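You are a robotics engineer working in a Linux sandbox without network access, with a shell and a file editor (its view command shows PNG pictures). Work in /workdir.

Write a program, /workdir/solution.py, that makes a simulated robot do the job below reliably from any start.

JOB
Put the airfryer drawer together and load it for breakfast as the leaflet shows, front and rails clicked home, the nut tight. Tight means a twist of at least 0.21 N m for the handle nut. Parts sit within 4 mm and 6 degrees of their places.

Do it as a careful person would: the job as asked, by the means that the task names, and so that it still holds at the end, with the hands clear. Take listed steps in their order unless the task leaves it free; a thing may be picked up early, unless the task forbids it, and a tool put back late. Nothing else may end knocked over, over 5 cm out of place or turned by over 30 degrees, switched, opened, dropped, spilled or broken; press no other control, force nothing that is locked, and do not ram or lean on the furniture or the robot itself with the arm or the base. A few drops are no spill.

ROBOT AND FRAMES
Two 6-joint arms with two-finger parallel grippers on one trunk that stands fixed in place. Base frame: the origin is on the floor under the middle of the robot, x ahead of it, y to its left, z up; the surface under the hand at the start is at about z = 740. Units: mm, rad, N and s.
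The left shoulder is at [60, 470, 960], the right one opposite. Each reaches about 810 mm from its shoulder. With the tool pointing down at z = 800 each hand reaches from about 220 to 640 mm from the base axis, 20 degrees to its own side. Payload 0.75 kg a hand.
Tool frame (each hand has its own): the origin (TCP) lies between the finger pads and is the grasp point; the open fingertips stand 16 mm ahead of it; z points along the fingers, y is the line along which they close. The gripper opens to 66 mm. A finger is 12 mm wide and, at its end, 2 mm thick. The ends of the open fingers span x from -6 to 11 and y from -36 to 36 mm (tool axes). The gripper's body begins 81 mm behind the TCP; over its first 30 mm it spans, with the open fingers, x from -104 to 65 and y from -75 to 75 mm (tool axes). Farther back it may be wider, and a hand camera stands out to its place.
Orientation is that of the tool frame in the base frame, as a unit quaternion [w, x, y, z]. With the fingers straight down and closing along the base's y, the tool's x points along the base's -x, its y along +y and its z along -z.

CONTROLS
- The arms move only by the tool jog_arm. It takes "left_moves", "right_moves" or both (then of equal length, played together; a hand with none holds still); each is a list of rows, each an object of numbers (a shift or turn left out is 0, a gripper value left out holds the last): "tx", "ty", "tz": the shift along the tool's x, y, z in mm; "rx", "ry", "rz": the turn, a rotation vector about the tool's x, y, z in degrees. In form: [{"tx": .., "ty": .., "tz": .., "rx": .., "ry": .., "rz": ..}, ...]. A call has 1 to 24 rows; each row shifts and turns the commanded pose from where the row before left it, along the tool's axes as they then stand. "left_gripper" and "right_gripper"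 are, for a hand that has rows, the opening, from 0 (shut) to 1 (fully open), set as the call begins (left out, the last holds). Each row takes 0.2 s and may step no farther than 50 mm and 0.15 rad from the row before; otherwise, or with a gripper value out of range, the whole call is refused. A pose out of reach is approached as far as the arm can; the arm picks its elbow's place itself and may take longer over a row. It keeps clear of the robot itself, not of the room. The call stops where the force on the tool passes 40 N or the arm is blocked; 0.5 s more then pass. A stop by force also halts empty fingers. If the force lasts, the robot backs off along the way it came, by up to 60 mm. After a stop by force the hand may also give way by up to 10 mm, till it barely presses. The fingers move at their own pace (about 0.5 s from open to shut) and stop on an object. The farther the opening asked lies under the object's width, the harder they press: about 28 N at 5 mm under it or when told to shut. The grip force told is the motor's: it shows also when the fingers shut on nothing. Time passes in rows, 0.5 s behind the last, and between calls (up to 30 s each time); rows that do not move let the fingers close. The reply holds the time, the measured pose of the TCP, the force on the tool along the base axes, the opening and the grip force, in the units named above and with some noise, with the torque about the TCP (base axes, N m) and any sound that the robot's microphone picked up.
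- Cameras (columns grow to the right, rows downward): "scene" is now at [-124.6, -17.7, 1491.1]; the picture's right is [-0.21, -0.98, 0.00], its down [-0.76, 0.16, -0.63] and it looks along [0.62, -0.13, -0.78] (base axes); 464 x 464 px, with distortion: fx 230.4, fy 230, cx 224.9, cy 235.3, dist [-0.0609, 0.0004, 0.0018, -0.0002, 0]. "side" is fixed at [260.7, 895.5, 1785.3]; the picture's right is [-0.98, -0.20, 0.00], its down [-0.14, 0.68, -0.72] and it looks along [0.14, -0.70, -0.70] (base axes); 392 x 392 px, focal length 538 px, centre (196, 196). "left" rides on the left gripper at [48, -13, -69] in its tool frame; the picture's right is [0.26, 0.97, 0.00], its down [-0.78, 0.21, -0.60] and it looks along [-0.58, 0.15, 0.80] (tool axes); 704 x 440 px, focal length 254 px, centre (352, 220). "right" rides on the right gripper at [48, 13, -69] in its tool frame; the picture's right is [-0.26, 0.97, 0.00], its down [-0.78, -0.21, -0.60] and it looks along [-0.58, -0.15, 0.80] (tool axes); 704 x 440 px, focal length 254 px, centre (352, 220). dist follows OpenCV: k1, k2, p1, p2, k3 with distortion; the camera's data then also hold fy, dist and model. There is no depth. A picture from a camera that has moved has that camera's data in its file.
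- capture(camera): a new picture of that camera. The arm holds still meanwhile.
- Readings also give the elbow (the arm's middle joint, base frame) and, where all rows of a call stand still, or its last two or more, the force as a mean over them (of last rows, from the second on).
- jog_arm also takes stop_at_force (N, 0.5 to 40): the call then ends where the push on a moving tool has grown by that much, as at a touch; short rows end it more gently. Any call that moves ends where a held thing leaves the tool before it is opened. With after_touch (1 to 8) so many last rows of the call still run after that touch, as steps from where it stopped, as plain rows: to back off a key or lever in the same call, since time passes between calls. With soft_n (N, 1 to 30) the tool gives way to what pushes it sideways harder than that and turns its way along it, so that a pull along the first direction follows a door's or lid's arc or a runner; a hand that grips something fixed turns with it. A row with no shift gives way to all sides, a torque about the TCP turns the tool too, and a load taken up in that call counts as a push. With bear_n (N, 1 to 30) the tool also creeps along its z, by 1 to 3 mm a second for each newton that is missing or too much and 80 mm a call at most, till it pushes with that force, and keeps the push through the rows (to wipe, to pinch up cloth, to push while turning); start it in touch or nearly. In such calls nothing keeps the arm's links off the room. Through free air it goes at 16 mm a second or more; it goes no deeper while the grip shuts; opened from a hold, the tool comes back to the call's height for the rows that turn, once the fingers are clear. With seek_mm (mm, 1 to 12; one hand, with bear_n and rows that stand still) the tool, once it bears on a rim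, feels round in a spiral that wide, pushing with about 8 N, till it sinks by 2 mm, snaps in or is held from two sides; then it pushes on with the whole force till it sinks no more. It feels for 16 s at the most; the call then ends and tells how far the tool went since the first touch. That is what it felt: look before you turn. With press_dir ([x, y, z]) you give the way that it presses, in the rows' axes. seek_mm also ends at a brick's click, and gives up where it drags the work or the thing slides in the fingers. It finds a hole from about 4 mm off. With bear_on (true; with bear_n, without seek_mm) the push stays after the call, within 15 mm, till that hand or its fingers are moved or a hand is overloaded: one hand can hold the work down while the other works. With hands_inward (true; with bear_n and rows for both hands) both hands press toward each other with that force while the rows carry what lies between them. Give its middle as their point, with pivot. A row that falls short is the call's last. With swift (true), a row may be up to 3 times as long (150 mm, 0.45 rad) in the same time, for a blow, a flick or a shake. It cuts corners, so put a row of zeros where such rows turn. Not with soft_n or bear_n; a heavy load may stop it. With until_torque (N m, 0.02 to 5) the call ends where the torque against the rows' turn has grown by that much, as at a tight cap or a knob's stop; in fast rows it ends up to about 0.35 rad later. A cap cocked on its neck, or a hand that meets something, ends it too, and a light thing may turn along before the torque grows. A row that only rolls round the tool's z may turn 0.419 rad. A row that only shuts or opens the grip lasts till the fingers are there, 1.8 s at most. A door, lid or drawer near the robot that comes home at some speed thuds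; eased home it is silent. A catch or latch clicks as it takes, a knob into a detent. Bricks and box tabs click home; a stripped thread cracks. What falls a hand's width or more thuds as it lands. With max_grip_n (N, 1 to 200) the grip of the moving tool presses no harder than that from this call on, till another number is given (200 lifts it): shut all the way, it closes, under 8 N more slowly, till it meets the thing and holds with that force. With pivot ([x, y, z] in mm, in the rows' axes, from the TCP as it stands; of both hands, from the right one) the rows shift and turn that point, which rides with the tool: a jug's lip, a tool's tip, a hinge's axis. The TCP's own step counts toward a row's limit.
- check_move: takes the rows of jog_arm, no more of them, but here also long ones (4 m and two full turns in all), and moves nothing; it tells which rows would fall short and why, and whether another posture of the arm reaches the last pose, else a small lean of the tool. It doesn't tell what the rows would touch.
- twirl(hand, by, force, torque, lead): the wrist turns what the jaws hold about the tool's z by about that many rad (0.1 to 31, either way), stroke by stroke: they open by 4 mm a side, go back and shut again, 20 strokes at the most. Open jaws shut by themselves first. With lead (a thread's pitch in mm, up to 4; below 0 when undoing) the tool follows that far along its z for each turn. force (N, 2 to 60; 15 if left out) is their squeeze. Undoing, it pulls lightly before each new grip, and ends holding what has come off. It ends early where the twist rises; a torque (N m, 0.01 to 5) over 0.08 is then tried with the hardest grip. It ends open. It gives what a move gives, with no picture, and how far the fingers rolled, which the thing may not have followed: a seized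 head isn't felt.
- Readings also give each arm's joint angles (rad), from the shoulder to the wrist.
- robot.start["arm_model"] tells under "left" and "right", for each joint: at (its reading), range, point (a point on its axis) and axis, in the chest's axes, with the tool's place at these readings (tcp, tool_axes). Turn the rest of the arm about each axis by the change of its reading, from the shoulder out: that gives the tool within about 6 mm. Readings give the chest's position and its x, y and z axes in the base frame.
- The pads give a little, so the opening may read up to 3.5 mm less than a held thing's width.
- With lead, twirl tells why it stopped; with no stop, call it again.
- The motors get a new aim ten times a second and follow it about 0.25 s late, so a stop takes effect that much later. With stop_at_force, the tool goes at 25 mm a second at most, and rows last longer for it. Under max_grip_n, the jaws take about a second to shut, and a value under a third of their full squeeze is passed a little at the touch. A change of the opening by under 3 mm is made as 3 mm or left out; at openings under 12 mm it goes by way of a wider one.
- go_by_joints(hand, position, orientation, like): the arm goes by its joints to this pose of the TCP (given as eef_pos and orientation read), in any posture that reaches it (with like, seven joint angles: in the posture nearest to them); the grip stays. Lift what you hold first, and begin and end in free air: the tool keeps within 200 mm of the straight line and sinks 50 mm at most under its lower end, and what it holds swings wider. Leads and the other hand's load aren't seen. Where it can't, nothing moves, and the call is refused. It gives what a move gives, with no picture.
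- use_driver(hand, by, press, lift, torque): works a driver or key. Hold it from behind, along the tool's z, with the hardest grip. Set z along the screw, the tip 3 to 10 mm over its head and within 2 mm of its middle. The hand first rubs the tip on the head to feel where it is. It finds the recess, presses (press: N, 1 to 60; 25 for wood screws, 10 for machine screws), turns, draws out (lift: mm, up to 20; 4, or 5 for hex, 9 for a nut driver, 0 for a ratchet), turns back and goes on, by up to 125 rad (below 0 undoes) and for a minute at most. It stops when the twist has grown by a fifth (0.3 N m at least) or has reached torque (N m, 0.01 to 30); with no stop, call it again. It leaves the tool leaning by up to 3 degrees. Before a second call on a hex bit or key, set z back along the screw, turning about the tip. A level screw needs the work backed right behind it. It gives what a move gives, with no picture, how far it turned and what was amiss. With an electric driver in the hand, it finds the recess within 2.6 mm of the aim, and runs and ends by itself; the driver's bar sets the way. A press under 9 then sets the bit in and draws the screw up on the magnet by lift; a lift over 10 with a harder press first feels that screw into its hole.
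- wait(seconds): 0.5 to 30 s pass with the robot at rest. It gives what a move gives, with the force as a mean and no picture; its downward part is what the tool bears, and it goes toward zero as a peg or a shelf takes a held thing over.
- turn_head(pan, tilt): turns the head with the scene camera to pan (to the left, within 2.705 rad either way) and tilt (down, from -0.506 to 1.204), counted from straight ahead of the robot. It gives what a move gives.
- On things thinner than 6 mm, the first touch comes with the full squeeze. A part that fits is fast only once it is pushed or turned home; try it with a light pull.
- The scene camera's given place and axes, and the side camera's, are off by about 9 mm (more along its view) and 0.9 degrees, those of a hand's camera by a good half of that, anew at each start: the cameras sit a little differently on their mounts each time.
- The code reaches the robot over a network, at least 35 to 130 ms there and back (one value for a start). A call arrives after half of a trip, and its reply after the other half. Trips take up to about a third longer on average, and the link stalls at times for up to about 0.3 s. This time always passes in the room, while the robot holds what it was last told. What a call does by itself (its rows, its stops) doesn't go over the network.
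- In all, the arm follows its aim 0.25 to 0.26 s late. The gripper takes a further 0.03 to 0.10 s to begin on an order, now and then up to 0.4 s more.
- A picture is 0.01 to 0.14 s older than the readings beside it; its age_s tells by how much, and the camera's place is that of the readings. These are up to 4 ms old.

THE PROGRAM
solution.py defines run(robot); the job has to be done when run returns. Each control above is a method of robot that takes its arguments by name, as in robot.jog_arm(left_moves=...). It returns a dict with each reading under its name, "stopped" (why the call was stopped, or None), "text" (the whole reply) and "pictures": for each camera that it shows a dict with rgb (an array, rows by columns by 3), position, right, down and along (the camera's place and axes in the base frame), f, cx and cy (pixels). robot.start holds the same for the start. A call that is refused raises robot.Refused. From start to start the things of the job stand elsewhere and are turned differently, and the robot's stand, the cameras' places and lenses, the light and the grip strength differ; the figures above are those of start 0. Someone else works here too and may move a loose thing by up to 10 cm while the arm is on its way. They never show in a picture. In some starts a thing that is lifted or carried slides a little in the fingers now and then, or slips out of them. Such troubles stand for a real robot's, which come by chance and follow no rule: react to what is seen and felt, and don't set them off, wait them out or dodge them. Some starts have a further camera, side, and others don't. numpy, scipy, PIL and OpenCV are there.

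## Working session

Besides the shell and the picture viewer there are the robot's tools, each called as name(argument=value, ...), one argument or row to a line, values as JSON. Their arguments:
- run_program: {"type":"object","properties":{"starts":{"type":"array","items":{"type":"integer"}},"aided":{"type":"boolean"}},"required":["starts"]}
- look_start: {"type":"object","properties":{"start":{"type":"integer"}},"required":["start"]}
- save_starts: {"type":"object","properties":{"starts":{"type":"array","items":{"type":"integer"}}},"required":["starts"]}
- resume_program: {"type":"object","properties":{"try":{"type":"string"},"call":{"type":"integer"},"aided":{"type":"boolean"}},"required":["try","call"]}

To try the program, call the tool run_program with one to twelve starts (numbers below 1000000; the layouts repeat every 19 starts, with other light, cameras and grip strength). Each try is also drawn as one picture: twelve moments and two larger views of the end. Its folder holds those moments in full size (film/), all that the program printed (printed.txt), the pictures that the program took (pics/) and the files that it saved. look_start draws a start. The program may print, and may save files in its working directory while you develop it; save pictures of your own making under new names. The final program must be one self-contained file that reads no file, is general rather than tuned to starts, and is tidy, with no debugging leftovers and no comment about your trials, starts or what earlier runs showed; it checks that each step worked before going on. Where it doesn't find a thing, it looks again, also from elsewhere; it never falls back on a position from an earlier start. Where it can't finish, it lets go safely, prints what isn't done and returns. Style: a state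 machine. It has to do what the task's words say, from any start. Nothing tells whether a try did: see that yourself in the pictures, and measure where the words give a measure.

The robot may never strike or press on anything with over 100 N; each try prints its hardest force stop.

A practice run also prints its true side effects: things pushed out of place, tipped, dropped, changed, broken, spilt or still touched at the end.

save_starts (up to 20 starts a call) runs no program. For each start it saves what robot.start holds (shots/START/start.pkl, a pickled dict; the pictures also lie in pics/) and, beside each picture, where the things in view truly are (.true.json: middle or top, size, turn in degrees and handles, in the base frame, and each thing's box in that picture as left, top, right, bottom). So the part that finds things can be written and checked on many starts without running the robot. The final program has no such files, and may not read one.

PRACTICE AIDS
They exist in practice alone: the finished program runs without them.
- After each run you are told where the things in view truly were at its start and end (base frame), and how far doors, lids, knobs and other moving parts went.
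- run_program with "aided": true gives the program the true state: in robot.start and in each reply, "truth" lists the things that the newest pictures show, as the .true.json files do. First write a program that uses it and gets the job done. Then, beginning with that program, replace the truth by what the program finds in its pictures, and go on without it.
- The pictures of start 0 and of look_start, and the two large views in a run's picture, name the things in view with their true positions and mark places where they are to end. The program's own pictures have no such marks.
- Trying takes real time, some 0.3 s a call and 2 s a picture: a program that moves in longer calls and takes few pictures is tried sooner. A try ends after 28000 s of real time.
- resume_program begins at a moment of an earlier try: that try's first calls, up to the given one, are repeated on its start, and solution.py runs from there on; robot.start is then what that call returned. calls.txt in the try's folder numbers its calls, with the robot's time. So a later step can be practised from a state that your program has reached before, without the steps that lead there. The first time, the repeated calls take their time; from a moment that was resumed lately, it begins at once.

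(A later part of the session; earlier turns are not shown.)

run_program(
  starts=[200,201,202,203,204,205,206,207,210,211,212,213],
  aided=true,
)

```text
start 200: the program ran to its end; ended at 355 s after 169 calls; force stops 0; side effects: none; picture: runs/040_start200/film.png
truly, at the start (base frame, mm): fryer pan middle [545.0, -69.0, 789.0], turned 60.0 degrees; drawer handle middle [265.0, -385.0, 754.0], turned 91.0 degrees; crisper plate middle [534.0, 286.0, 773.0], turned -49.0 degrees; teal egg mould middle [277.0, 139.0, 768.0], turned 36.0 degrees; orange egg mould middle [404.0, 125.0, 768.0], turned 133.0 degrees; orange egg mould middle [355.0, 255.0, 768.0], turned -90.0 degrees; teal egg mould middle [354.0, 377.0, 768.0], turned 105.0 degrees; sausage spit middle [436.0, -355.0, 763.0], turned -90.0 degrees; sausage spit middle [436.0, -395.0, 763.0], turned -90.0 degrees; sausage spit middle [436.0, -435.0, 763.0], turned -90.0 degrees; sausage spit middle [436.0, -475.0, 763.0], turned -90.0 degrees; drawer front middle [500.0, -254.0, 790.0], turned -90.0 degrees; handle nut middle [294.0, -215.0, 755.0], turned -100.0 degrees; notched rail middle [365.0, -50.0, 761.0], turned -90.0 degrees; notched rail middle [313.0, -50.0, 761.0], turned -90.0 degrees; white kitchen board middle [440.0, -70.0, 755.0], turned -90.0 degrees
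truly, at the end (base frame, mm): fryer pan middle [378.0, -13.0, 789.0], turned 170.0 degrees; drawer handle middle [265.0, -385.0, 754.0], turned 91.0 degrees; crisper plate middle [534.0, 286.0, 773.0], turned -49.0 degrees; teal egg mould middle [277.0, 139.0, 768.0], turned 36.0 degrees; orange egg mould middle [403.0, 125.0, 768.0], turned 131.0 degrees; orange egg mould middle [355.0, 255.0, 768.0], turned -90.0 degrees; teal egg mould middle [354.0, 377.0, 768.0], turned 105.0 degrees; sausage spit middle [436.0, -355.0, 763.0], turned -90.0 degrees; sausage spit middle [436.0, -395.0, 763.0], turned -90.0 degrees; sausage spit middle [436.0, -435.0, 763.0], turned -90.0 degrees; sausage spit middle [436.0, -475.0, 763.0], turned -90.0 degrees; drawer front middle [270.0, 6.0, 800.0], turned 170.0 degrees; handle nut middle [294.0, -215.0, 755.0], turned -100.0 degrees; notched rail middle [466.0, 173.0, 761.0], turned -38.0 degrees; notched rail middle [586.0, -419.0, 761.0], turned -95.0 degrees; white kitchen board middle [440.0, -70.0, 755.0], turned -90.0 degrees
[168] decide: there is no way to put the handle in
[168] decide: there is no way to put the handle in
[168] decide: there is no way to put the handle in
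[168] decide: there is no way to put the handle in
[168] decide: there is no way to put the handle in
[168] decide: there is no way to put the handle in
[168] decide: there is no way to put the handle in
JUDGE 14/14 seen, worst 459.4 handle[-112  386  -58]y-79t23 plate[ -90 -322   -4]y-39t0 mould[ 92 -96  -4]y0t0 mould[  56 -104   -4]y0t0 mould[ 126 -224   -4]y0t0
calls 169 clock 346 real 390 cpu 63 troubles 7

start 201: the program ran to its end; ended at 2344 s after 1360 calls; force stops 0; side effects: none; picture: runs/040_start201/film.png
truly, at the start (base frame, mm): fryer pan middle [579.0, -33.0, 789.0], turned 72.0 degrees; drawer handle middle [410.0, -162.0, 757.0], turned -77.0 degrees; crisper plate middle [605.0, 207.0, 769.0], turned -7.0 degrees; teal egg mould middle [315.0, 184.0, 766.0], turned -6.0 degrees; orange egg mould middle [313.0, 411.0, 765.0], turned -103.0 degrees; orange egg mould middle [491.0, 523.0, 760.0], turned -116.0 degrees; teal egg mould middle [439.0, 396.0, 768.0], turned -94.0 degrees; sausage spit middle [486.0, -305.0, 763.0], turned -90.0 degrees; sausage spit middle [486.0, -345.0, 763.0], turned -90.0 degrees; sausage spit middle [486.0, -385.0, 763.0], turned -90.0 degrees; sausage spit middle [486.0, -425.0, 763.0], turned -90.0 degrees; drawer front middle [550.0, -204.0, 790.0], turned -90.0 degrees; handle nut middle [358.0, -180.0, 755.0], turned -90.0 degrees; notched rail middle [433.0, 11.0, 753.0], turned 97.0 degrees; notched rail middle [363.0, 0.0, 761.0], turned -90.0 degrees; white kitchen board middle [490.0, -20.0, 755.0], turned -90.0 degrees
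truly, at the end (base frame, mm): fryer pan middle [412.0, 14.0, 789.0], turned 151.0 degrees; drawer handle middle [277.0, 92.0, 812.0], turned 147.0 degrees; crisper plate middle [424.0, 8.0, 777.0], turned -29.0 degrees; teal egg mould middle [446.0, -45.0, 772.0], turned 100.0 degrees; orange egg mould middle [367.0, -1.0, 772.0], turned -136.0 degrees; orange egg mould middle [481.0, 17.0, 772.0], turned 126.0 degrees; teal egg mould middle [402.0, 61.0, 772.0], turned -156.0 degrees; sausage spit middle [477.0, -17.0, 832.0], turned 151.0 degrees; sausage spit middle [373.0, 42.0, 832.0], turned 151.0 degrees; sausage spit middle [407.0, 23.0, 832.0], turned 151.0 degrees; sausage spit middle [442.0, 2.0, 832.0], turned 151.0 degrees; drawer front middle [317.0, 67.0, 800.0], turned 151.0 degrees; handle nut middle [306.0, 73.0, 829.0], turned 37.0 degrees; notched rail middle [384.0, -60.0, 827.0], turned -29.0 degrees; notched rail middle [461.0, 77.0, 827.0], turned 151.0 degrees
[796] insert: the orange mould does not find the way into its seat
[864] insert: the orange mould does not find the way into its seat
[909] insert: the orange mould does not come into line with its seat
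[925] insert: the orange mould does not come into line with its seat
[1238] fit_in: the seat is out of reach as the spit is held
[1359] The drawer is put together and loaded.
JUDGE 14/14 seen, worst 3.7 handle[-3 -3  0]y-4t0
calls 1360 clock 2344 real 1767 cpu 230 troubles 5

start 202: the program ran to its end; ended at 2351 s after 1357 calls; force stops 0; side effects: none; picture: runs/040_start202/film.png
truly, at the start (base frame, mm): fryer pan middle [541.0, 19.0, 789.0], turned -177.0 degrees; drawer handle middle [370.0, -171.0, 757.0], turned -91.0 degrees; crisper plate middle [554.0, 221.0, 769.0], turned -9.0 degrees; teal egg mould middle [328.0, 142.0, 768.0], turned 63.0 degrees; orange egg mould middle [301.0, 223.0, 768.0], turned -25.0 degrees; orange egg mould middle [495.0, 402.0, 768.0], turned 163.0 degrees; teal egg mould middle [356.0, 320.0, 768.0], turned 120.0 degrees; sausage spit middle [440.0, -297.0, 763.0], turned -91.0 degrees; sausage spit middle [439.0, -337.0, 763.0], turned -91.0 degrees; sausage spit middle [439.0, -377.0, 763.0], turned -91.0 degrees; sausage spit middle [438.0, -417.0, 763.0], turned -91.0 degrees; drawer front middle [504.0, -197.0, 790.0], turned -91.0 degrees; handle nut middle [313.0, -171.0, 755.0], turned -91.0 degrees; notched rail middle [371.0, 9.0, 761.0], turned -91.0 degrees; notched rail middle [319.0, 9.0, 761.0], turned -91.0 degrees; white kitchen board middle [446.0, -12.0, 755.0], turned -91.0 degrees
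truly, at the end (base frame, mm): fryer pan middle [393.0, -15.0, 789.0], turned 167.0 degrees; drawer handle middle [241.0, 21.0, 812.0], turned 163.0 degrees; crisper plate middle [406.0, -18.0, 777.0], turned -13.0 degrees; teal egg mould middle [370.0, 27.0, 772.0], turned 106.0 degrees; orange egg mould middle [458.0, 6.0, 772.0], turned -98.0 degrees; orange egg mould middle [354.0, -43.0, 772.0], turned 81.0 degrees; teal egg mould middle [441.0, -63.0, 772.0], turned -147.0 degrees; sausage spit middle [425.0, -18.0, 832.0], turned 167.0 degrees; sausage spit middle [347.0, -2.0, 832.0], turned 167.0 degrees; sausage spit middle [386.0, -9.0, 832.0], turned 167.0 degrees; sausage spit middle [464.0, -27.0, 832.0], turned 167.0 degrees; drawer front middle [287.0, 9.0, 800.0], turned 167.0 degrees; handle nut middle [275.0, 12.0, 829.0], turned 12.0 degrees; notched rail middle [422.0, 59.0, 827.0], turned -13.0 degrees; notched rail middle [387.0, -94.0, 827.0], turned 167.0 degrees
[110] drag: the pan is no longer before the fingers
[242] insert: the handle does not come into line with its seat
[265] insert: the handle does not come into line with its seat
[372] insert: the handle does not find the way into its seat
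[909] insert: the orange mould does not come into line with its seat
[954] insert: the orange mould does not come into line with its seat
[1356] The drawer is put together and loaded.
JUDGE 14/14 seen, worst 2.4 
calls 1357 clock 2351 real 1849 cpu 302 troubles 6

start 203: the program ran to its end; ended at 1270 s after 682 calls; force stops 0; side effects: none; picture: runs/040_start203/film.png
truly, at the start (base frame, mm): fryer pan middle [600.0, -137.0, 789.0], turned 168.0 degrees; drawer handle middle [415.0, -280.0, 757.0], turned -90.0 degrees; crisper plate middle [630.0, 116.0, 769.0], turned -106.0 degrees; teal egg mould middle [336.0, 220.0, 768.0], turned 70.0 degrees; orange egg mould middle [408.0, 70.0, 768.0], turned 82.0 degrees; orange egg mould middle [407.0, 349.0, 764.0], turned -180.0 degrees; teal egg mould middle [483.0, 289.0, 768.0], turned -96.0 degrees; sausage spit middle [486.0, -405.0, 763.0], turned -90.0 degrees; sausage spit middle [486.0, -445.0, 763.0], turned -90.0 degrees; sausage spit middle [486.0, -485.0, 763.0], turned -90.0 degrees; sausage spit middle [486.0, -525.0, 763.0], turned -90.0 degrees; drawer front middle [550.0, -304.0, 790.0], turned -90.0 degrees; handle nut middle [366.0, -261.0, 755.0], turned 171.0 degrees; notched rail middle [415.0, -100.0, 761.0], turned -90.0 degrees; notched rail middle [363.0, -100.0, 761.0], turned -90.0 degrees; white kitchen board middle [490.0, -120.0, 755.0], turned -90.0 degrees
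truly, at the end (base frame, mm): fryer pan middle [451.0, -32.0, 789.0], turned -66.0 degrees; drawer handle middle [513.0, -176.0, 812.0], turned -70.0 degrees; crisper plate middle [638.0, 132.0, 769.0], turned -113.0 degrees; teal egg mould middle [336.0, 220.0, 768.0], turned 70.0 degrees; orange egg mould middle [616.0, 289.0, 768.0], turned 146.0 degrees; orange egg mould middle [407.0, 350.0, 764.0], turned -180.0 degrees; teal egg mould middle [483.0, 289.0, 768.0], turned -96.0 degrees; sausage spit middle [486.0, -404.0, 763.0], turned -90.0 degrees; sausage spit middle [486.0, -444.0, 763.0], turned -90.0 degrees; sausage spit middle [486.0, -484.0, 763.0], turned -90.0 degrees; sausage spit middle [486.0, -524.0, 763.0], turned -90.0 degrees; drawer front middle [495.0, -132.0, 800.0], turned -66.0 degrees; handle nut middle [500.0, -143.0, 829.0], turned -174.0 degrees; notched rail middle [498.0, 202.0, 761.0], turned 49.0 degrees; notched rail middle [347.0, -452.0, 761.0], turned -93.0 degrees; white kitchen board middle [490.0, -120.0, 755.0], turned -90.0 degrees
[611] decide: there is no way to put the plate in
[681] decide: there is no way to put the plate in
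[681] decide: there is no way to put the plate in
[681] decide: there is no way to put the plate in
[681] decide: there is no way to put the plate in
[681] decide: there is no way to put the plate in
[681] decide: there is no way to put the plate in
JUDGE 14/14 seen, worst 451.6 plate[-62 238  -8]y-47t4 mould[-220  -39   -4]y0t0 mould[-260  245   -4]y0t0 mould[-310  151   -8]y0t14 mould[-224  124   -4]y0t0
calls 682 clock 1262 real 1061 cpu 130 troubles 7

start 204: the program ran to its end; ended at 381 s after 221 calls; force stops 6, the hardest at 40 N; side effects: fry front is still touched; picture: runs/040_start204/film.png
truly, at the start (base frame, mm): fryer pan middle [629.0, -145.0, 789.0], turned -89.0 degrees; drawer handle middle [326.0, -423.0, 757.0], turned -52.0 degrees; crisper plate middle [551.0, 189.0, 773.0], turned 61.0 degrees; teal egg mould middle [338.0, 88.0, 768.0], turned 131.0 degrees; orange egg mould middle [335.0, 186.0, 768.0], turned -38.0 degrees; orange egg mould middle [532.0, 384.0, 760.0], turned 96.0 degrees; teal egg mould middle [405.0, 285.0, 768.0], turned -90.0 degrees; sausage spit middle [486.0, -405.0, 763.0], turned -90.0 degrees; sausage spit middle [486.0, -445.0, 763.0], turned -90.0 degrees; sausage spit middle [486.0, -485.0, 763.0], turned -90.0 degrees; sausage spit middle [486.0, -525.0, 763.0], turned -90.0 degrees; drawer front middle [550.0, -304.0, 790.0], turned -90.0 degrees; handle nut middle [358.0, -280.0, 755.0], turned -90.0 degrees; notched rail middle [415.0, -100.0, 761.0], turned -90.0 degrees; notched rail middle [363.0, -100.0, 761.0], turned -90.0 degrees; white kitchen board middle [490.0, -120.0, 755.0], turned -90.0 degrees
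truly, at the end (base frame, mm): fryer pan middle [436.0, -58.0, 801.0], turned -60.0 degrees; drawer handle middle [326.0, -423.0, 757.0], turned -52.0 degrees; crisper plate middle [551.0, 189.0, 773.0], turned 61.0 degrees; teal egg mould middle [338.0, 88.0, 768.0], turned 131.0 degrees; orange egg mould middle [335.0, 186.0, 768.0], turned -38.0 degrees; orange egg mould middle [532.0, 384.0, 760.0], turned 96.0 degrees; teal egg mould middle [405.0, 285.0, 768.0], turned -90.0 degrees; sausage spit middle [486.0, -404.0, 763.0], turned -90.0 degrees; sausage spit middle [486.0, -444.0, 763.0], turned -90.0 degrees; sausage spit middle [486.0, -484.0, 763.0], turned -90.0 degrees; sausage spit middle [486.0, -524.0, 763.0], turned -90.0 degrees; drawer front middle [492.0, -152.0, 815.0], turned -60.0 degrees; handle nut middle [358.0, -280.0, 755.0], turned -90.0 degrees; notched rail middle [626.0, -430.0, 761.0], turned 102.0 degrees; notched rail middle [443.0, 240.0, 761.0], turned 55.0 degrees; white kitchen board middle [490.0, -120.0, 755.0], turned -90.0 degrees
[73] set_down: the right hand has no free way
[193] push_home: the front did not click home
[212] insert: the front does not come into line with its seat
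[214] recover: the right hand was stopped: stopped in row 7 (right hand): the force on the tool 
[216] recover: the right hand was stopped: stopped in row 5 (right hand): the force on the tool 
[218] recover: the right hand was stopped: stopped in row 4 (right hand): the force on the tool 
[220] recover: the right hand was stopped: stopped in row 7 (right hand): the force on the tool 
JUDGE 14/14 seen, worst 439.8 handle[ 102 -279  -68]y8t0 plate[-145  222  -16]y-59t0 mould[-119  -49  -16]y0t0 mould[-206   70  -16]y0t0 mould[-279  339  -24]y0t0
calls 221 clock 381 real 428 cpu 65 troubles 7

start 205: the program ran to its end; ended at 1888 s after 1133 calls; force stops 0; side effects: none; picture: runs/040_start205/film.png
truly, at the start (base frame, mm): fryer pan middle [572.0, -29.0, 789.0], turned 77.0 degrees; drawer handle middle [305.0, -166.0, 749.0], turned 97.0 degrees; crisper plate middle [590.0, 236.0, 773.0], turned -151.0 degrees; teal egg mould middle [341.0, 111.0, 768.0], turned -32.0 degrees; orange egg mould middle [357.0, 200.0, 768.0], turned 21.0 degrees; orange egg mould middle [397.0, 288.0, 768.0], turned -88.0 degrees; teal egg mould middle [444.0, 409.0, 768.0], turned 59.0 degrees; sausage spit middle [495.0, -319.0, 763.0], turned -88.0 degrees; sausage spit middle [496.0, -359.0, 763.0], turned -88.0 degrees; sausage spit middle [498.0, -399.0, 763.0], turned -88.0 degrees; sausage spit middle [499.0, -439.0, 763.0], turned -88.0 degrees; drawer front middle [556.0, -217.0, 790.0], turned -88.0 degrees; handle nut middle [369.0, -216.0, 755.0], turned -102.0 degrees; notched rail middle [416.0, -17.0, 761.0], turned -88.0 degrees; notched rail middle [364.0, -18.0, 761.0], turned -88.0 degrees; white kitchen board middle [491.0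, -35.0, 755.0], turned -88.0 degrees
truly, at the end (base frame, mm): fryer pan middle [414.0, 8.0, 789.0], turned 161.0 degrees; drawer handle middle [266.0, 61.0, 812.0], turned 157.0 degrees; crisper plate middle [425.0, 4.0, 777.0], turned 162.0 degrees; teal egg mould middle [393.0, 52.0, 772.0], turned -21.0 degrees; orange egg mould middle [479.0, 24.0, 772.0], turned -58.0 degrees; orange egg mould middle [371.0, -17.0, 772.0], turned -121.0 degrees; teal egg mould middle [456.0, -45.0, 772.0], turned 132.0 degrees; sausage spit middle [446.0, 3.0, 832.0], turned 161.0 degrees; sausage spit middle [483.0, -11.0, 832.0], turned 161.0 degrees; sausage spit middle [407.0, 15.0, 832.0], turned 161.0 degrees; sausage spit middle [370.0, 27.0, 832.0], turned 161.0 degrees; drawer front middle [310.0, 44.0, 800.0], turned 161.0 degrees; handle nut middle [299.0, 48.0, 829.0], turned -13.0 degrees; notched rail middle [450.0, 79.0, 827.0], turned 161.0 degrees; notched rail middle [399.0, -70.0, 827.0], turned 161.0 degrees
[754] insert: the orange mould does not come into line with its seat
[770] insert: the orange mould does not come into line with its seat
[1132] The drawer is put together and loaded.
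JUDGE 14/14 seen, worst 2.3 
calls 1133 clock 1888 real 1454 cpu 171 troubles 2

start 206: the program ran to its end; ended at 2548 s after 1460 calls; force stops 0; side effects: none; picture: runs/040_start206/film.png
truly, at the start (base frame, mm): fryer pan middle [623.0, 130.0, 789.0], turned -88.0 degrees; drawer handle middle [344.0, -271.0, 757.0], turned -70.0 degrees; crisper plate middle [557.0, 341.0, 773.0], turned -89.0 degrees; teal egg mould middle [369.0, 229.0, 768.0], turned 3.0 degrees; orange egg mould middle [305.0, 411.0, 765.0], turned 9.0 degrees; orange egg mould middle [400.0, 403.0, 768.0], turned -89.0 degrees; teal egg mould middle [515.0, 483.0, 768.0], turned -18.0 degrees; sausage spit middle [494.0, -205.0, 763.0], turned -89.0 degrees; sausage spit middle [495.0, -245.0, 763.0], turned -89.0 degrees; sausage spit middle [495.0, -285.0, 763.0], turned -89.0 degrees; sausage spit middle [496.0, -325.0, 763.0], turned -89.0 degrees; drawer front middle [545.0, -58.0, 772.0], turned 14.0 degrees; handle nut middle [363.0, -83.0, 755.0], turned -89.0 degrees; notched rail middle [411.0, 43.0, 753.0], turned -102.0 degrees; notched rail middle [365.0, 97.0, 761.0], turned -89.0 degrees; white kitchen board middle [492.0, 80.0, 755.0], turned -89.0 degrees
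truly, at the end (base frame, mm): fryer pan middle [436.0, 72.0, 789.0], turned 155.0 degrees; drawer handle middle [295.0, 139.0, 812.0], turned 152.0 degrees; crisper plate middle [449.0, 65.0, 777.0], turned 155.0 degrees; teal egg mould middle [475.0, 13.0, 772.0], turned -96.0 degrees; orange egg mould middle [393.0, 52.0, 772.0], turned 110.0 degrees; orange egg mould middle [505.0, 79.0, 772.0], turned 142.0 degrees; teal egg mould middle [424.0, 117.0, 772.0], turned -159.0 degrees; sausage spit middle [394.0, 96.0, 832.0], turned 155.0 degrees; sausage spit middle [467.0, 63.0, 832.0], turned 155.0 degrees; sausage spit middle [431.0, 79.0, 832.0], turned 155.0 degrees; sausage spit middle [503.0, 46.0, 832.0], turned 155.0 degrees; drawer front middle [336.0, 118.0, 800.0], turned 155.0 degrees; handle nut middle [326.0, 123.0, 829.0], turned 127.0 degrees; notched rail middle [413.0, -4.0, 827.0], turned 155.0 degrees; notched rail middle [479.0, 138.0, 827.0], turned -25.0 degrees
[955] push_home: the rail did not click home
[991] push_home: the rail has left the fingers
[997] decide: there is no way to put the rail in
[1086] push_home: the rail did not click home
[1141] push_home: the rail did not click home
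[1214] push_home: the rail did not click home
[1459] The drawer is put together and loaded.
JUDGE 14/14 seen, worst 3.9 plate[-3  1  0]y0t0 mould[-4  1  0]y0t0 mould[-3  0  0]y0t0 mould[-3  0  0]y0t0 mould[-4  0  0]y0t0
calls 1460 clock 2548 real 1876 cpu 238 troubles 6

start 207: the program ran to its end; ended at 1775 s after 1037 calls; force stops 0; side effects: none; picture: runs/040_start207/film.png
truly, at the start (base frame, mm): fryer pan middle [596.0, -104.0, 789.0], turned 0.0 degrees; drawer handle middle [309.0, -408.0, 754.0], turned 78.0 degrees; crisper plate middle [624.0, 154.0, 769.0], turned -97.0 degrees; teal egg mould middle [431.0, 60.0, 768.0], turned 56.0 degrees; orange egg mould middle [343.0, 130.0, 768.0], turned -17.0 degrees; orange egg mould middle [405.0, 205.0, 768.0], turned -90.0 degrees; teal egg mould middle [449.0, 297.0, 768.0], turned 129.0 degrees; sausage spit middle [486.0, -404.0, 763.0], turned -90.0 degrees; sausage spit middle [486.0, -444.0, 763.0], turned -90.0 degrees; sausage spit middle [486.0, -484.0, 763.0], turned -90.0 degrees; sausage spit middle [486.0, -524.0, 763.0], turned -90.0 degrees; drawer front middle [550.0, -304.0, 790.0], turned -90.0 degrees; handle nut middle [358.0, -280.0, 755.0], turned -90.0 degrees; notched rail middle [415.0, -100.0, 761.0], turned -90.0 degrees; notched rail middle [363.0, -100.0, 761.0], turned -90.0 degrees; white kitchen board middle [490.0, -120.0, 755.0], turned -90.0 degrees
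truly, at the end (base frame, mm): fryer pan middle [428.0, -14.0, 789.0], turned -74.0 degrees; drawer handle middle [469.0, -166.0, 812.0], turned -79.0 degrees; crisper plate middle [426.0, -4.0, 777.0], turned -74.0 degrees; teal egg mould middle [448.0, 49.0, 772.0], turned 68.0 degrees; orange egg mould middle [379.0, 29.0, 772.0], turned -77.0 degrees; orange egg mould middle [473.0, -38.0, 772.0], turned 155.0 degrees; teal egg mould middle [404.0, -57.0, 772.0], turned 124.0 degrees; sausage spit middle [486.0, -404.0, 763.0], turned -90.0 degrees; sausage spit middle [486.0, -444.0, 763.0], turned -90.0 degrees; sausage spit middle [486.0, -484.0, 763.0], turned -90.0 degrees; sausage spit middle [486.0, -524.0, 763.0], turned -90.0 degrees; drawer front middle [458.0, -120.0, 800.0], turned -74.0 degrees; handle nut middle [461.0, -131.0, 829.0], turned -78.0 degrees; notched rail middle [500.0, 18.0, 827.0], turned 106.0 degrees; notched rail middle [358.0, -12.0, 780.0], turned -75.0 degrees; white kitchen board middle [490.0, -120.0, 755.0], turned -90.0 degrees
[996] push_home: the rail did not click home
[1030] push_home: the rail has left the fingers
[1036] decide: there is no way to put the rail in
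[1036] decide: there is no way to put the rail in
[1036] decide: there is no way to put the rail in
[1036] decide: there is no way to put the rail in
[1036] decide: there is no way to put the rail in
JUDGE 14/14 seen, worst 469.8 handle[-1 -2  0]y-5t0 spit[342 -47 -69]y-16t0 spit[381 -58 -69]y-16t0 spit[419 -69 -69]y-16t0 spit[458 -80 -69]y-16t0
calls 1037 clock 1767 real 1400 cpu 176 troubles 7

start 210: the program ran to its end; ended at 1970 s after 1188 calls; force stops 0; side effects: none; picture: runs/040_start210/film.png
truly, at the start (base frame, mm): fryer pan middle [545.0, -61.0, 789.0], turned -90.0 degrees; drawer handle middle [415.0, -230.0, 757.0], turned -90.0 degrees; crisper plate middle [559.0, 236.0, 773.0], turned 88.0 degrees; teal egg mould middle [330.0, 223.0, 768.0], turned 18.0 degrees; orange egg mould middle [330.0, 355.0, 768.0], turned 148.0 degrees; orange egg mould middle [406.0, 274.0, 768.0], turned -96.0 degrees; teal egg mould middle [504.0, 490.0, 760.0], turned 124.0 degrees; sausage spit middle [486.0, -355.0, 763.0], turned -90.0 degrees; sausage spit middle [486.0, -395.0, 763.0], turned -90.0 degrees; sausage spit middle [486.0, -435.0, 763.0], turned -90.0 degrees; sausage spit middle [486.0, -475.0, 763.0], turned -90.0 degrees; drawer front middle [550.0, -254.0, 790.0], turned -90.0 degrees; handle nut middle [371.0, -212.0, 755.0], turned -100.0 degrees; notched rail middle [415.0, -50.0, 761.0], turned -90.0 degrees; notched rail middle [363.0, -50.0, 761.0], turned -90.0 degrees; white kitchen board middle [490.0, -70.0, 755.0], turned -90.0 degrees
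truly, at the end (base frame, mm): fryer pan middle [421.0, 12.0, 789.0], turned -180.0 degrees; drawer handle middle [265.0, 12.0, 812.0], turned 178.0 degrees; crisper plate middle [435.0, 11.0, 777.0], turned 1.0 degrees; teal egg mould middle [480.0, -24.0, 772.0], turned 93.0 degrees; orange egg mould middle [390.0, -25.0, 772.0], turned 169.0 degrees; orange egg mould middle [479.0, 48.0, 772.0], turned 43.0 degrees; teal egg mould middle [389.0, 47.0, 772.0], turned 28.0 degrees; sausage spit middle [413.0, 18.0, 832.0], turned -180.0 degrees; sausage spit middle [493.0, 19.0, 832.0], turned -180.0 degrees; sausage spit middle [453.0, 18.0, 832.0], turned -180.0 degrees; sausage spit middle [373.0, 17.0, 832.0], turned -180.0 degrees; drawer front middle [312.0, 12.0, 800.0], turned -180.0 degrees; handle nut middle [300.0, 12.0, 829.0], turned 140.0 degrees; notched rail middle [432.0, 91.0, 827.0], turned 0.0 degrees; notched rail middle [433.0, -66.0, 827.0], turned -180.0 degrees
[741] insert: the teal mould does not come into line with its seat
[791] insert: the orange mould does not come into line with its seat
[806] insert: the orange mould does not come into line with its seat
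[1113] insert: the spit does not come into line with its seat
[1187] The drawer is put together and loaded.
JUDGE 14/14 seen, worst 2.7 
calls 1188 clock 1970 real 1481 cpu 177 troubles 4

start 211: the program ran to its end; ended at 2008 s after 1117 calls; force stops 0; side effects: none; picture: runs/040_start211/film.png
truly, at the start (base frame, mm): fryer pan middle [588.0, -123.0, 789.0], turned 131.0 degrees; drawer handle middle [417.0, -290.0, 757.0], turned -88.0 degrees; crisper plate middle [599.0, 176.0, 769.0], turned 176.0 degrees; teal egg mould middle [322.0, 49.0, 768.0], turned -21.0 degrees; orange egg mould middle [321.0, 221.0, 768.0], turned -70.0 degrees; orange egg mould middle [475.0, 300.0, 768.0], turned -176.0 degrees; teal egg mould middle [478.0, 380.0, 760.0], turned 146.0 degrees; sausage spit middle [491.0, -413.0, 763.0], turned -88.0 degrees; sausage spit middle [493.0, -453.0, 763.0], turned -88.0 degrees; sausage spit middle [494.0, -492.0, 763.0], turned -88.0 degrees; sausage spit middle [495.0, -532.0, 763.0], turned -88.0 degrees; drawer front middle [552.0, -310.0, 790.0], turned -88.0 degrees; handle nut middle [343.0, -303.0, 755.0], turned 43.0 degrees; notched rail middle [411.0, -110.0, 761.0], turned -88.0 degrees; notched rail middle [359.0, -112.0, 761.0], turned -88.0 degrees; white kitchen board middle [486.0, -128.0, 755.0], turned -88.0 degrees
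truly, at the end (base frame, mm): fryer pan middle [425.0, -32.0, 789.0], turned -178.0 degrees; drawer handle middle [269.0, -36.0, 812.0], turned 179.0 degrees; crisper plate middle [439.0, -33.0, 777.0], turned -178.0 degrees; teal egg mould middle [485.0, -67.0, 772.0], turned 67.0 degrees; orange egg mould middle [394.0, -70.0, 772.0], turned 128.0 degrees; orange egg mould middle [483.0, 4.0, 772.0], turned 140.0 degrees; teal egg mould middle [392.0, 2.0, 772.0], turned 70.0 degrees; sausage spit middle [497.0, -25.0, 832.0], turned -178.0 degrees; sausage spit middle [457.0, -27.0, 832.0], turned -178.0 degrees; sausage spit middle [417.0, -28.0, 832.0], turned -178.0 degrees; sausage spit middle [377.0, -29.0, 832.0], turned -178.0 degrees; drawer front middle [316.0, -36.0, 800.0], turned -178.0 degrees; handle nut middle [304.0, -36.0, 829.0], turned -22.0 degrees; notched rail middle [434.0, 47.0, 827.0], turned -178.0 degrees; notched rail middle [439.0, -110.0, 827.0], turned -178.0 degrees
[1116] The drawer is put together and loaded.
JUDGE 14/14 seen, worst 3.4 plate[-2  1  0]y0t0 mould[-3  2  0]y0t0
calls 1117 clock 2008 real 1526 cpu 201 troubles 0

start 212: the program ran to its end; ended at 1858 s after 1125 calls; force stops 0; side effects: none; picture: runs/040_start212/film.png
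truly, at the start (base frame, mm): fryer pan middle [623.0, -133.0, 789.0], turned 96.0 degrees; drawer handle middle [315.0, -375.0, 755.0], turned 106.0 degrees; crisper plate middle [589.0, 145.0, 773.0], turned 146.0 degrees; teal egg mould middle [360.0, 281.0, 768.0], turned 158.0 degrees; orange egg mould middle [327.0, 155.0, 768.0], turned 35.0 degrees; orange egg mould middle [409.0, 185.0, 768.0], turned 164.0 degrees; teal egg mould middle [482.0, 335.0, 768.0], turned -140.0 degrees; sausage spit middle [486.0, -398.0, 763.0], turned -90.0 degrees; sausage spit middle [486.0, -438.0, 763.0], turned -90.0 degrees; sausage spit middle [486.0, -478.0, 763.0], turned -90.0 degrees; sausage spit middle [486.0, -518.0, 763.0], turned -90.0 degrees; drawer front middle [550.0, -297.0, 790.0], turned -90.0 degrees; handle nut middle [357.0, -273.0, 755.0], turned -90.0 degrees; notched rail middle [414.0, -93.0, 761.0], turned -90.0 degrees; notched rail middle [355.0, -78.0, 753.0], turned -100.0 degrees; white kitchen board middle [489.0, -113.0, 755.0], turned -90.0 degrees
truly, at the end (base frame, mm): fryer pan middle [431.0, -38.0, 789.0], turned -69.0 degrees; drawer handle middle [486.0, -184.0, 812.0], turned -72.0 degrees; crisper plate middle [428.0, -28.0, 777.0], turned 111.0 degrees; teal egg mould middle [445.0, 27.0, 772.0], turned 102.0 degrees; orange egg mould middle [478.0, -57.0, 772.0], turned -63.0 degrees; orange egg mould middle [378.0, 1.0, 772.0], turned 112.0 degrees; teal egg mould middle [410.0, -83.0, 772.0], turned -120.0 degrees; sausage spit middle [432.0, -46.0, 832.0], turned -69.0 degrees; sausage spit middle [403.0, 28.0, 832.0], turned -69.0 degrees; sausage spit middle [418.0, -9.0, 832.0], turned -69.0 degrees; sausage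 spit middle [447.0, -83.0, 832.0], turned -69.0 degrees; drawer front middle [470.0, -140.0, 800.0], turned -69.0 degrees; handle nut middle [475.0, -151.0, 829.0], turned -46.0 degrees; notched rail middle [500.0, 1.0, 827.0], turned -69.0 degrees; notched rail middle [354.0, -55.0, 827.0], turned 111.0 degrees
[964] fetch: the right hand was stopped: stopped in row 9 (right hand): the held thing left the 
[965] recover: the spit has left the fingers
[1124] The drawer is put together and loaded.
JUDGE 14/14 seen, worst 3.4 spit[-1  3  0]y0t0
calls 1125 clock 1858 real 1469 cpu 164 troubles 2

start 213: the program ran to its end; ended at 1868 s after 1052 calls; force stops 0; side effects: none; picture: runs/040_start213/film.png
truly, at the start (base frame, mm): fryer pan middle [495.0, -111.0, 789.0], turned -90.0 degrees; drawer handle middle [365.0, -280.0, 757.0], turned -90.0 degrees; crisper plate middle [545.0, 127.0, 773.0], turned -69.0 degrees; teal egg mould middle [277.0, 242.0, 768.0], turned 124.0 degrees; orange egg mould middle [298.0, 123.0, 768.0], turned -108.0 degrees; orange egg mould middle [355.0, 205.0, 768.0], turned -90.0 degrees; teal egg mould middle [472.0, 381.0, 760.0], turned -95.0 degrees; sausage spit middle [436.0, -405.0, 763.0], turned -90.0 degrees; sausage spit middle [436.0, -445.0, 763.0], turned -90.0 degrees; sausage spit middle [436.0, -485.0, 763.0], turned -90.0 degrees; sausage spit middle [436.0, -525.0, 763.0], turned -90.0 degrees; drawer front middle [500.0, -304.0, 790.0], turned -90.0 degrees; handle nut middle [308.0, -280.0, 755.0], turned -90.0 degrees; notched rail middle [365.0, -100.0, 761.0], turned -90.0 degrees; notched rail middle [313.0, -100.0, 761.0], turned -90.0 degrees; white kitchen board middle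 [440.0, -120.0, 755.0], turned -90.0 degrees
truly, at the end (base frame, mm): fryer pan middle [383.0, -31.0, 789.0], turned -84.0 degrees; drawer handle middle [399.0, -186.0, 812.0], turned -87.0 degrees; crisper plate middle [381.0, -19.0, 777.0], turned -84.0 degrees; teal egg mould middle [412.0, 30.0, 772.0], turned 52.0 degrees; orange egg mould middle [340.0, 22.0, 772.0], turned -115.0 degrees; orange egg mould middle [422.0, -60.0, 772.0], turned -177.0 degrees; teal egg mould middle [350.0, -68.0, 772.0], turned -75.0 degrees; sausage spit middle [381.0, -39.0, 832.0], turned -84.0 degrees; sausage spit middle [371.0, 41.0, 832.0], turned -84.0 degrees; sausage spit middle [377.0, 1.0, 832.0], turned -84.0 degrees; sausage spit middle [386.0, -78.0, 832.0], turned -84.0 degrees; drawer front middle [395.0, -140.0, 800.0], turned -84.0 degrees; handle nut middle [396.0, -151.0, 829.0], turned -134.0 degrees; notched rail middle [459.0, -11.0, 827.0], turned -84.0 degrees; notched rail middle [303.0, -28.0, 827.0], turned -83.0 degrees; orange t-shirt middle [634.0, 554.0, 775.0], its own corners (two of the hem, then the upper outer ends) [[694.0, 578.0, 741.0], [643.0, 531.0, 741.0], [528.0, 565.0, 741.0], [610.0, 593.0, 741.0]], the middle of its top edge [618.0, 575.0, 817.0], 17% lying open
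[1051] The drawer is put together and loaded.
JUDGE 14/14 seen, worst 2.9 spit[-1  3  0]y0t0
calls 1052 clock 1868 real 1485 cpu 176 troubles 0
```

```bash
cd /workdir; ls; wc -l src/*.py; ls dev; ls -d /workdir/*/ | head -50
```

```text
dev
pics
runs
shots
solution.py
src
start0
view
   104 src/a_geom.py
   153 src/b_shape.py
   144 src/c_parts.py
   188 src/d_arm.py
   199 src/e_world.py
   222 src/f_sight.py
   109 src/g_world.py
   331 src/h_find.py
   153 src/i_move.py
    60 src/j_grasp.py
   312 src/k_plan.py
   247 src/l_hands.py
   402 src/m_job.py
  2624 total
__pycache__
build.py
col.py
crop.py
det0.py
det1.py
ed.py
ex.py
fin0.py
fin1.pkl
fin1.py
fit0.pkl
fit0.py
fit1.pkl
fit1.py
kin0.py
kin1.py
kin2.py
kin3.py
lay.py
leaf.py
lib.py
mkstate.py
nutlog.py
ov0.py
pall.sh
plan0.py
plot.py
resid.py
resid2.py
resume.txt
seeks.py
servo0.py
servo1.py
servo2.py
servo3.py
shapes0.py
sheet.py
show.py
stat0.py
stop.txt
t_body.py
t_collect.py
t_front.py
t_handle.py
t_log.py
t_nut.py
t_nut2.py
t_pan.py
t_servo.py
t_stair.py
tmp.py
tr.sh
/workdir/dev/
/workdir/pics/
/workdir/runs/
/workdir/shots/
/workdir/src/
/workdir/start0/
/workdir/view/
```

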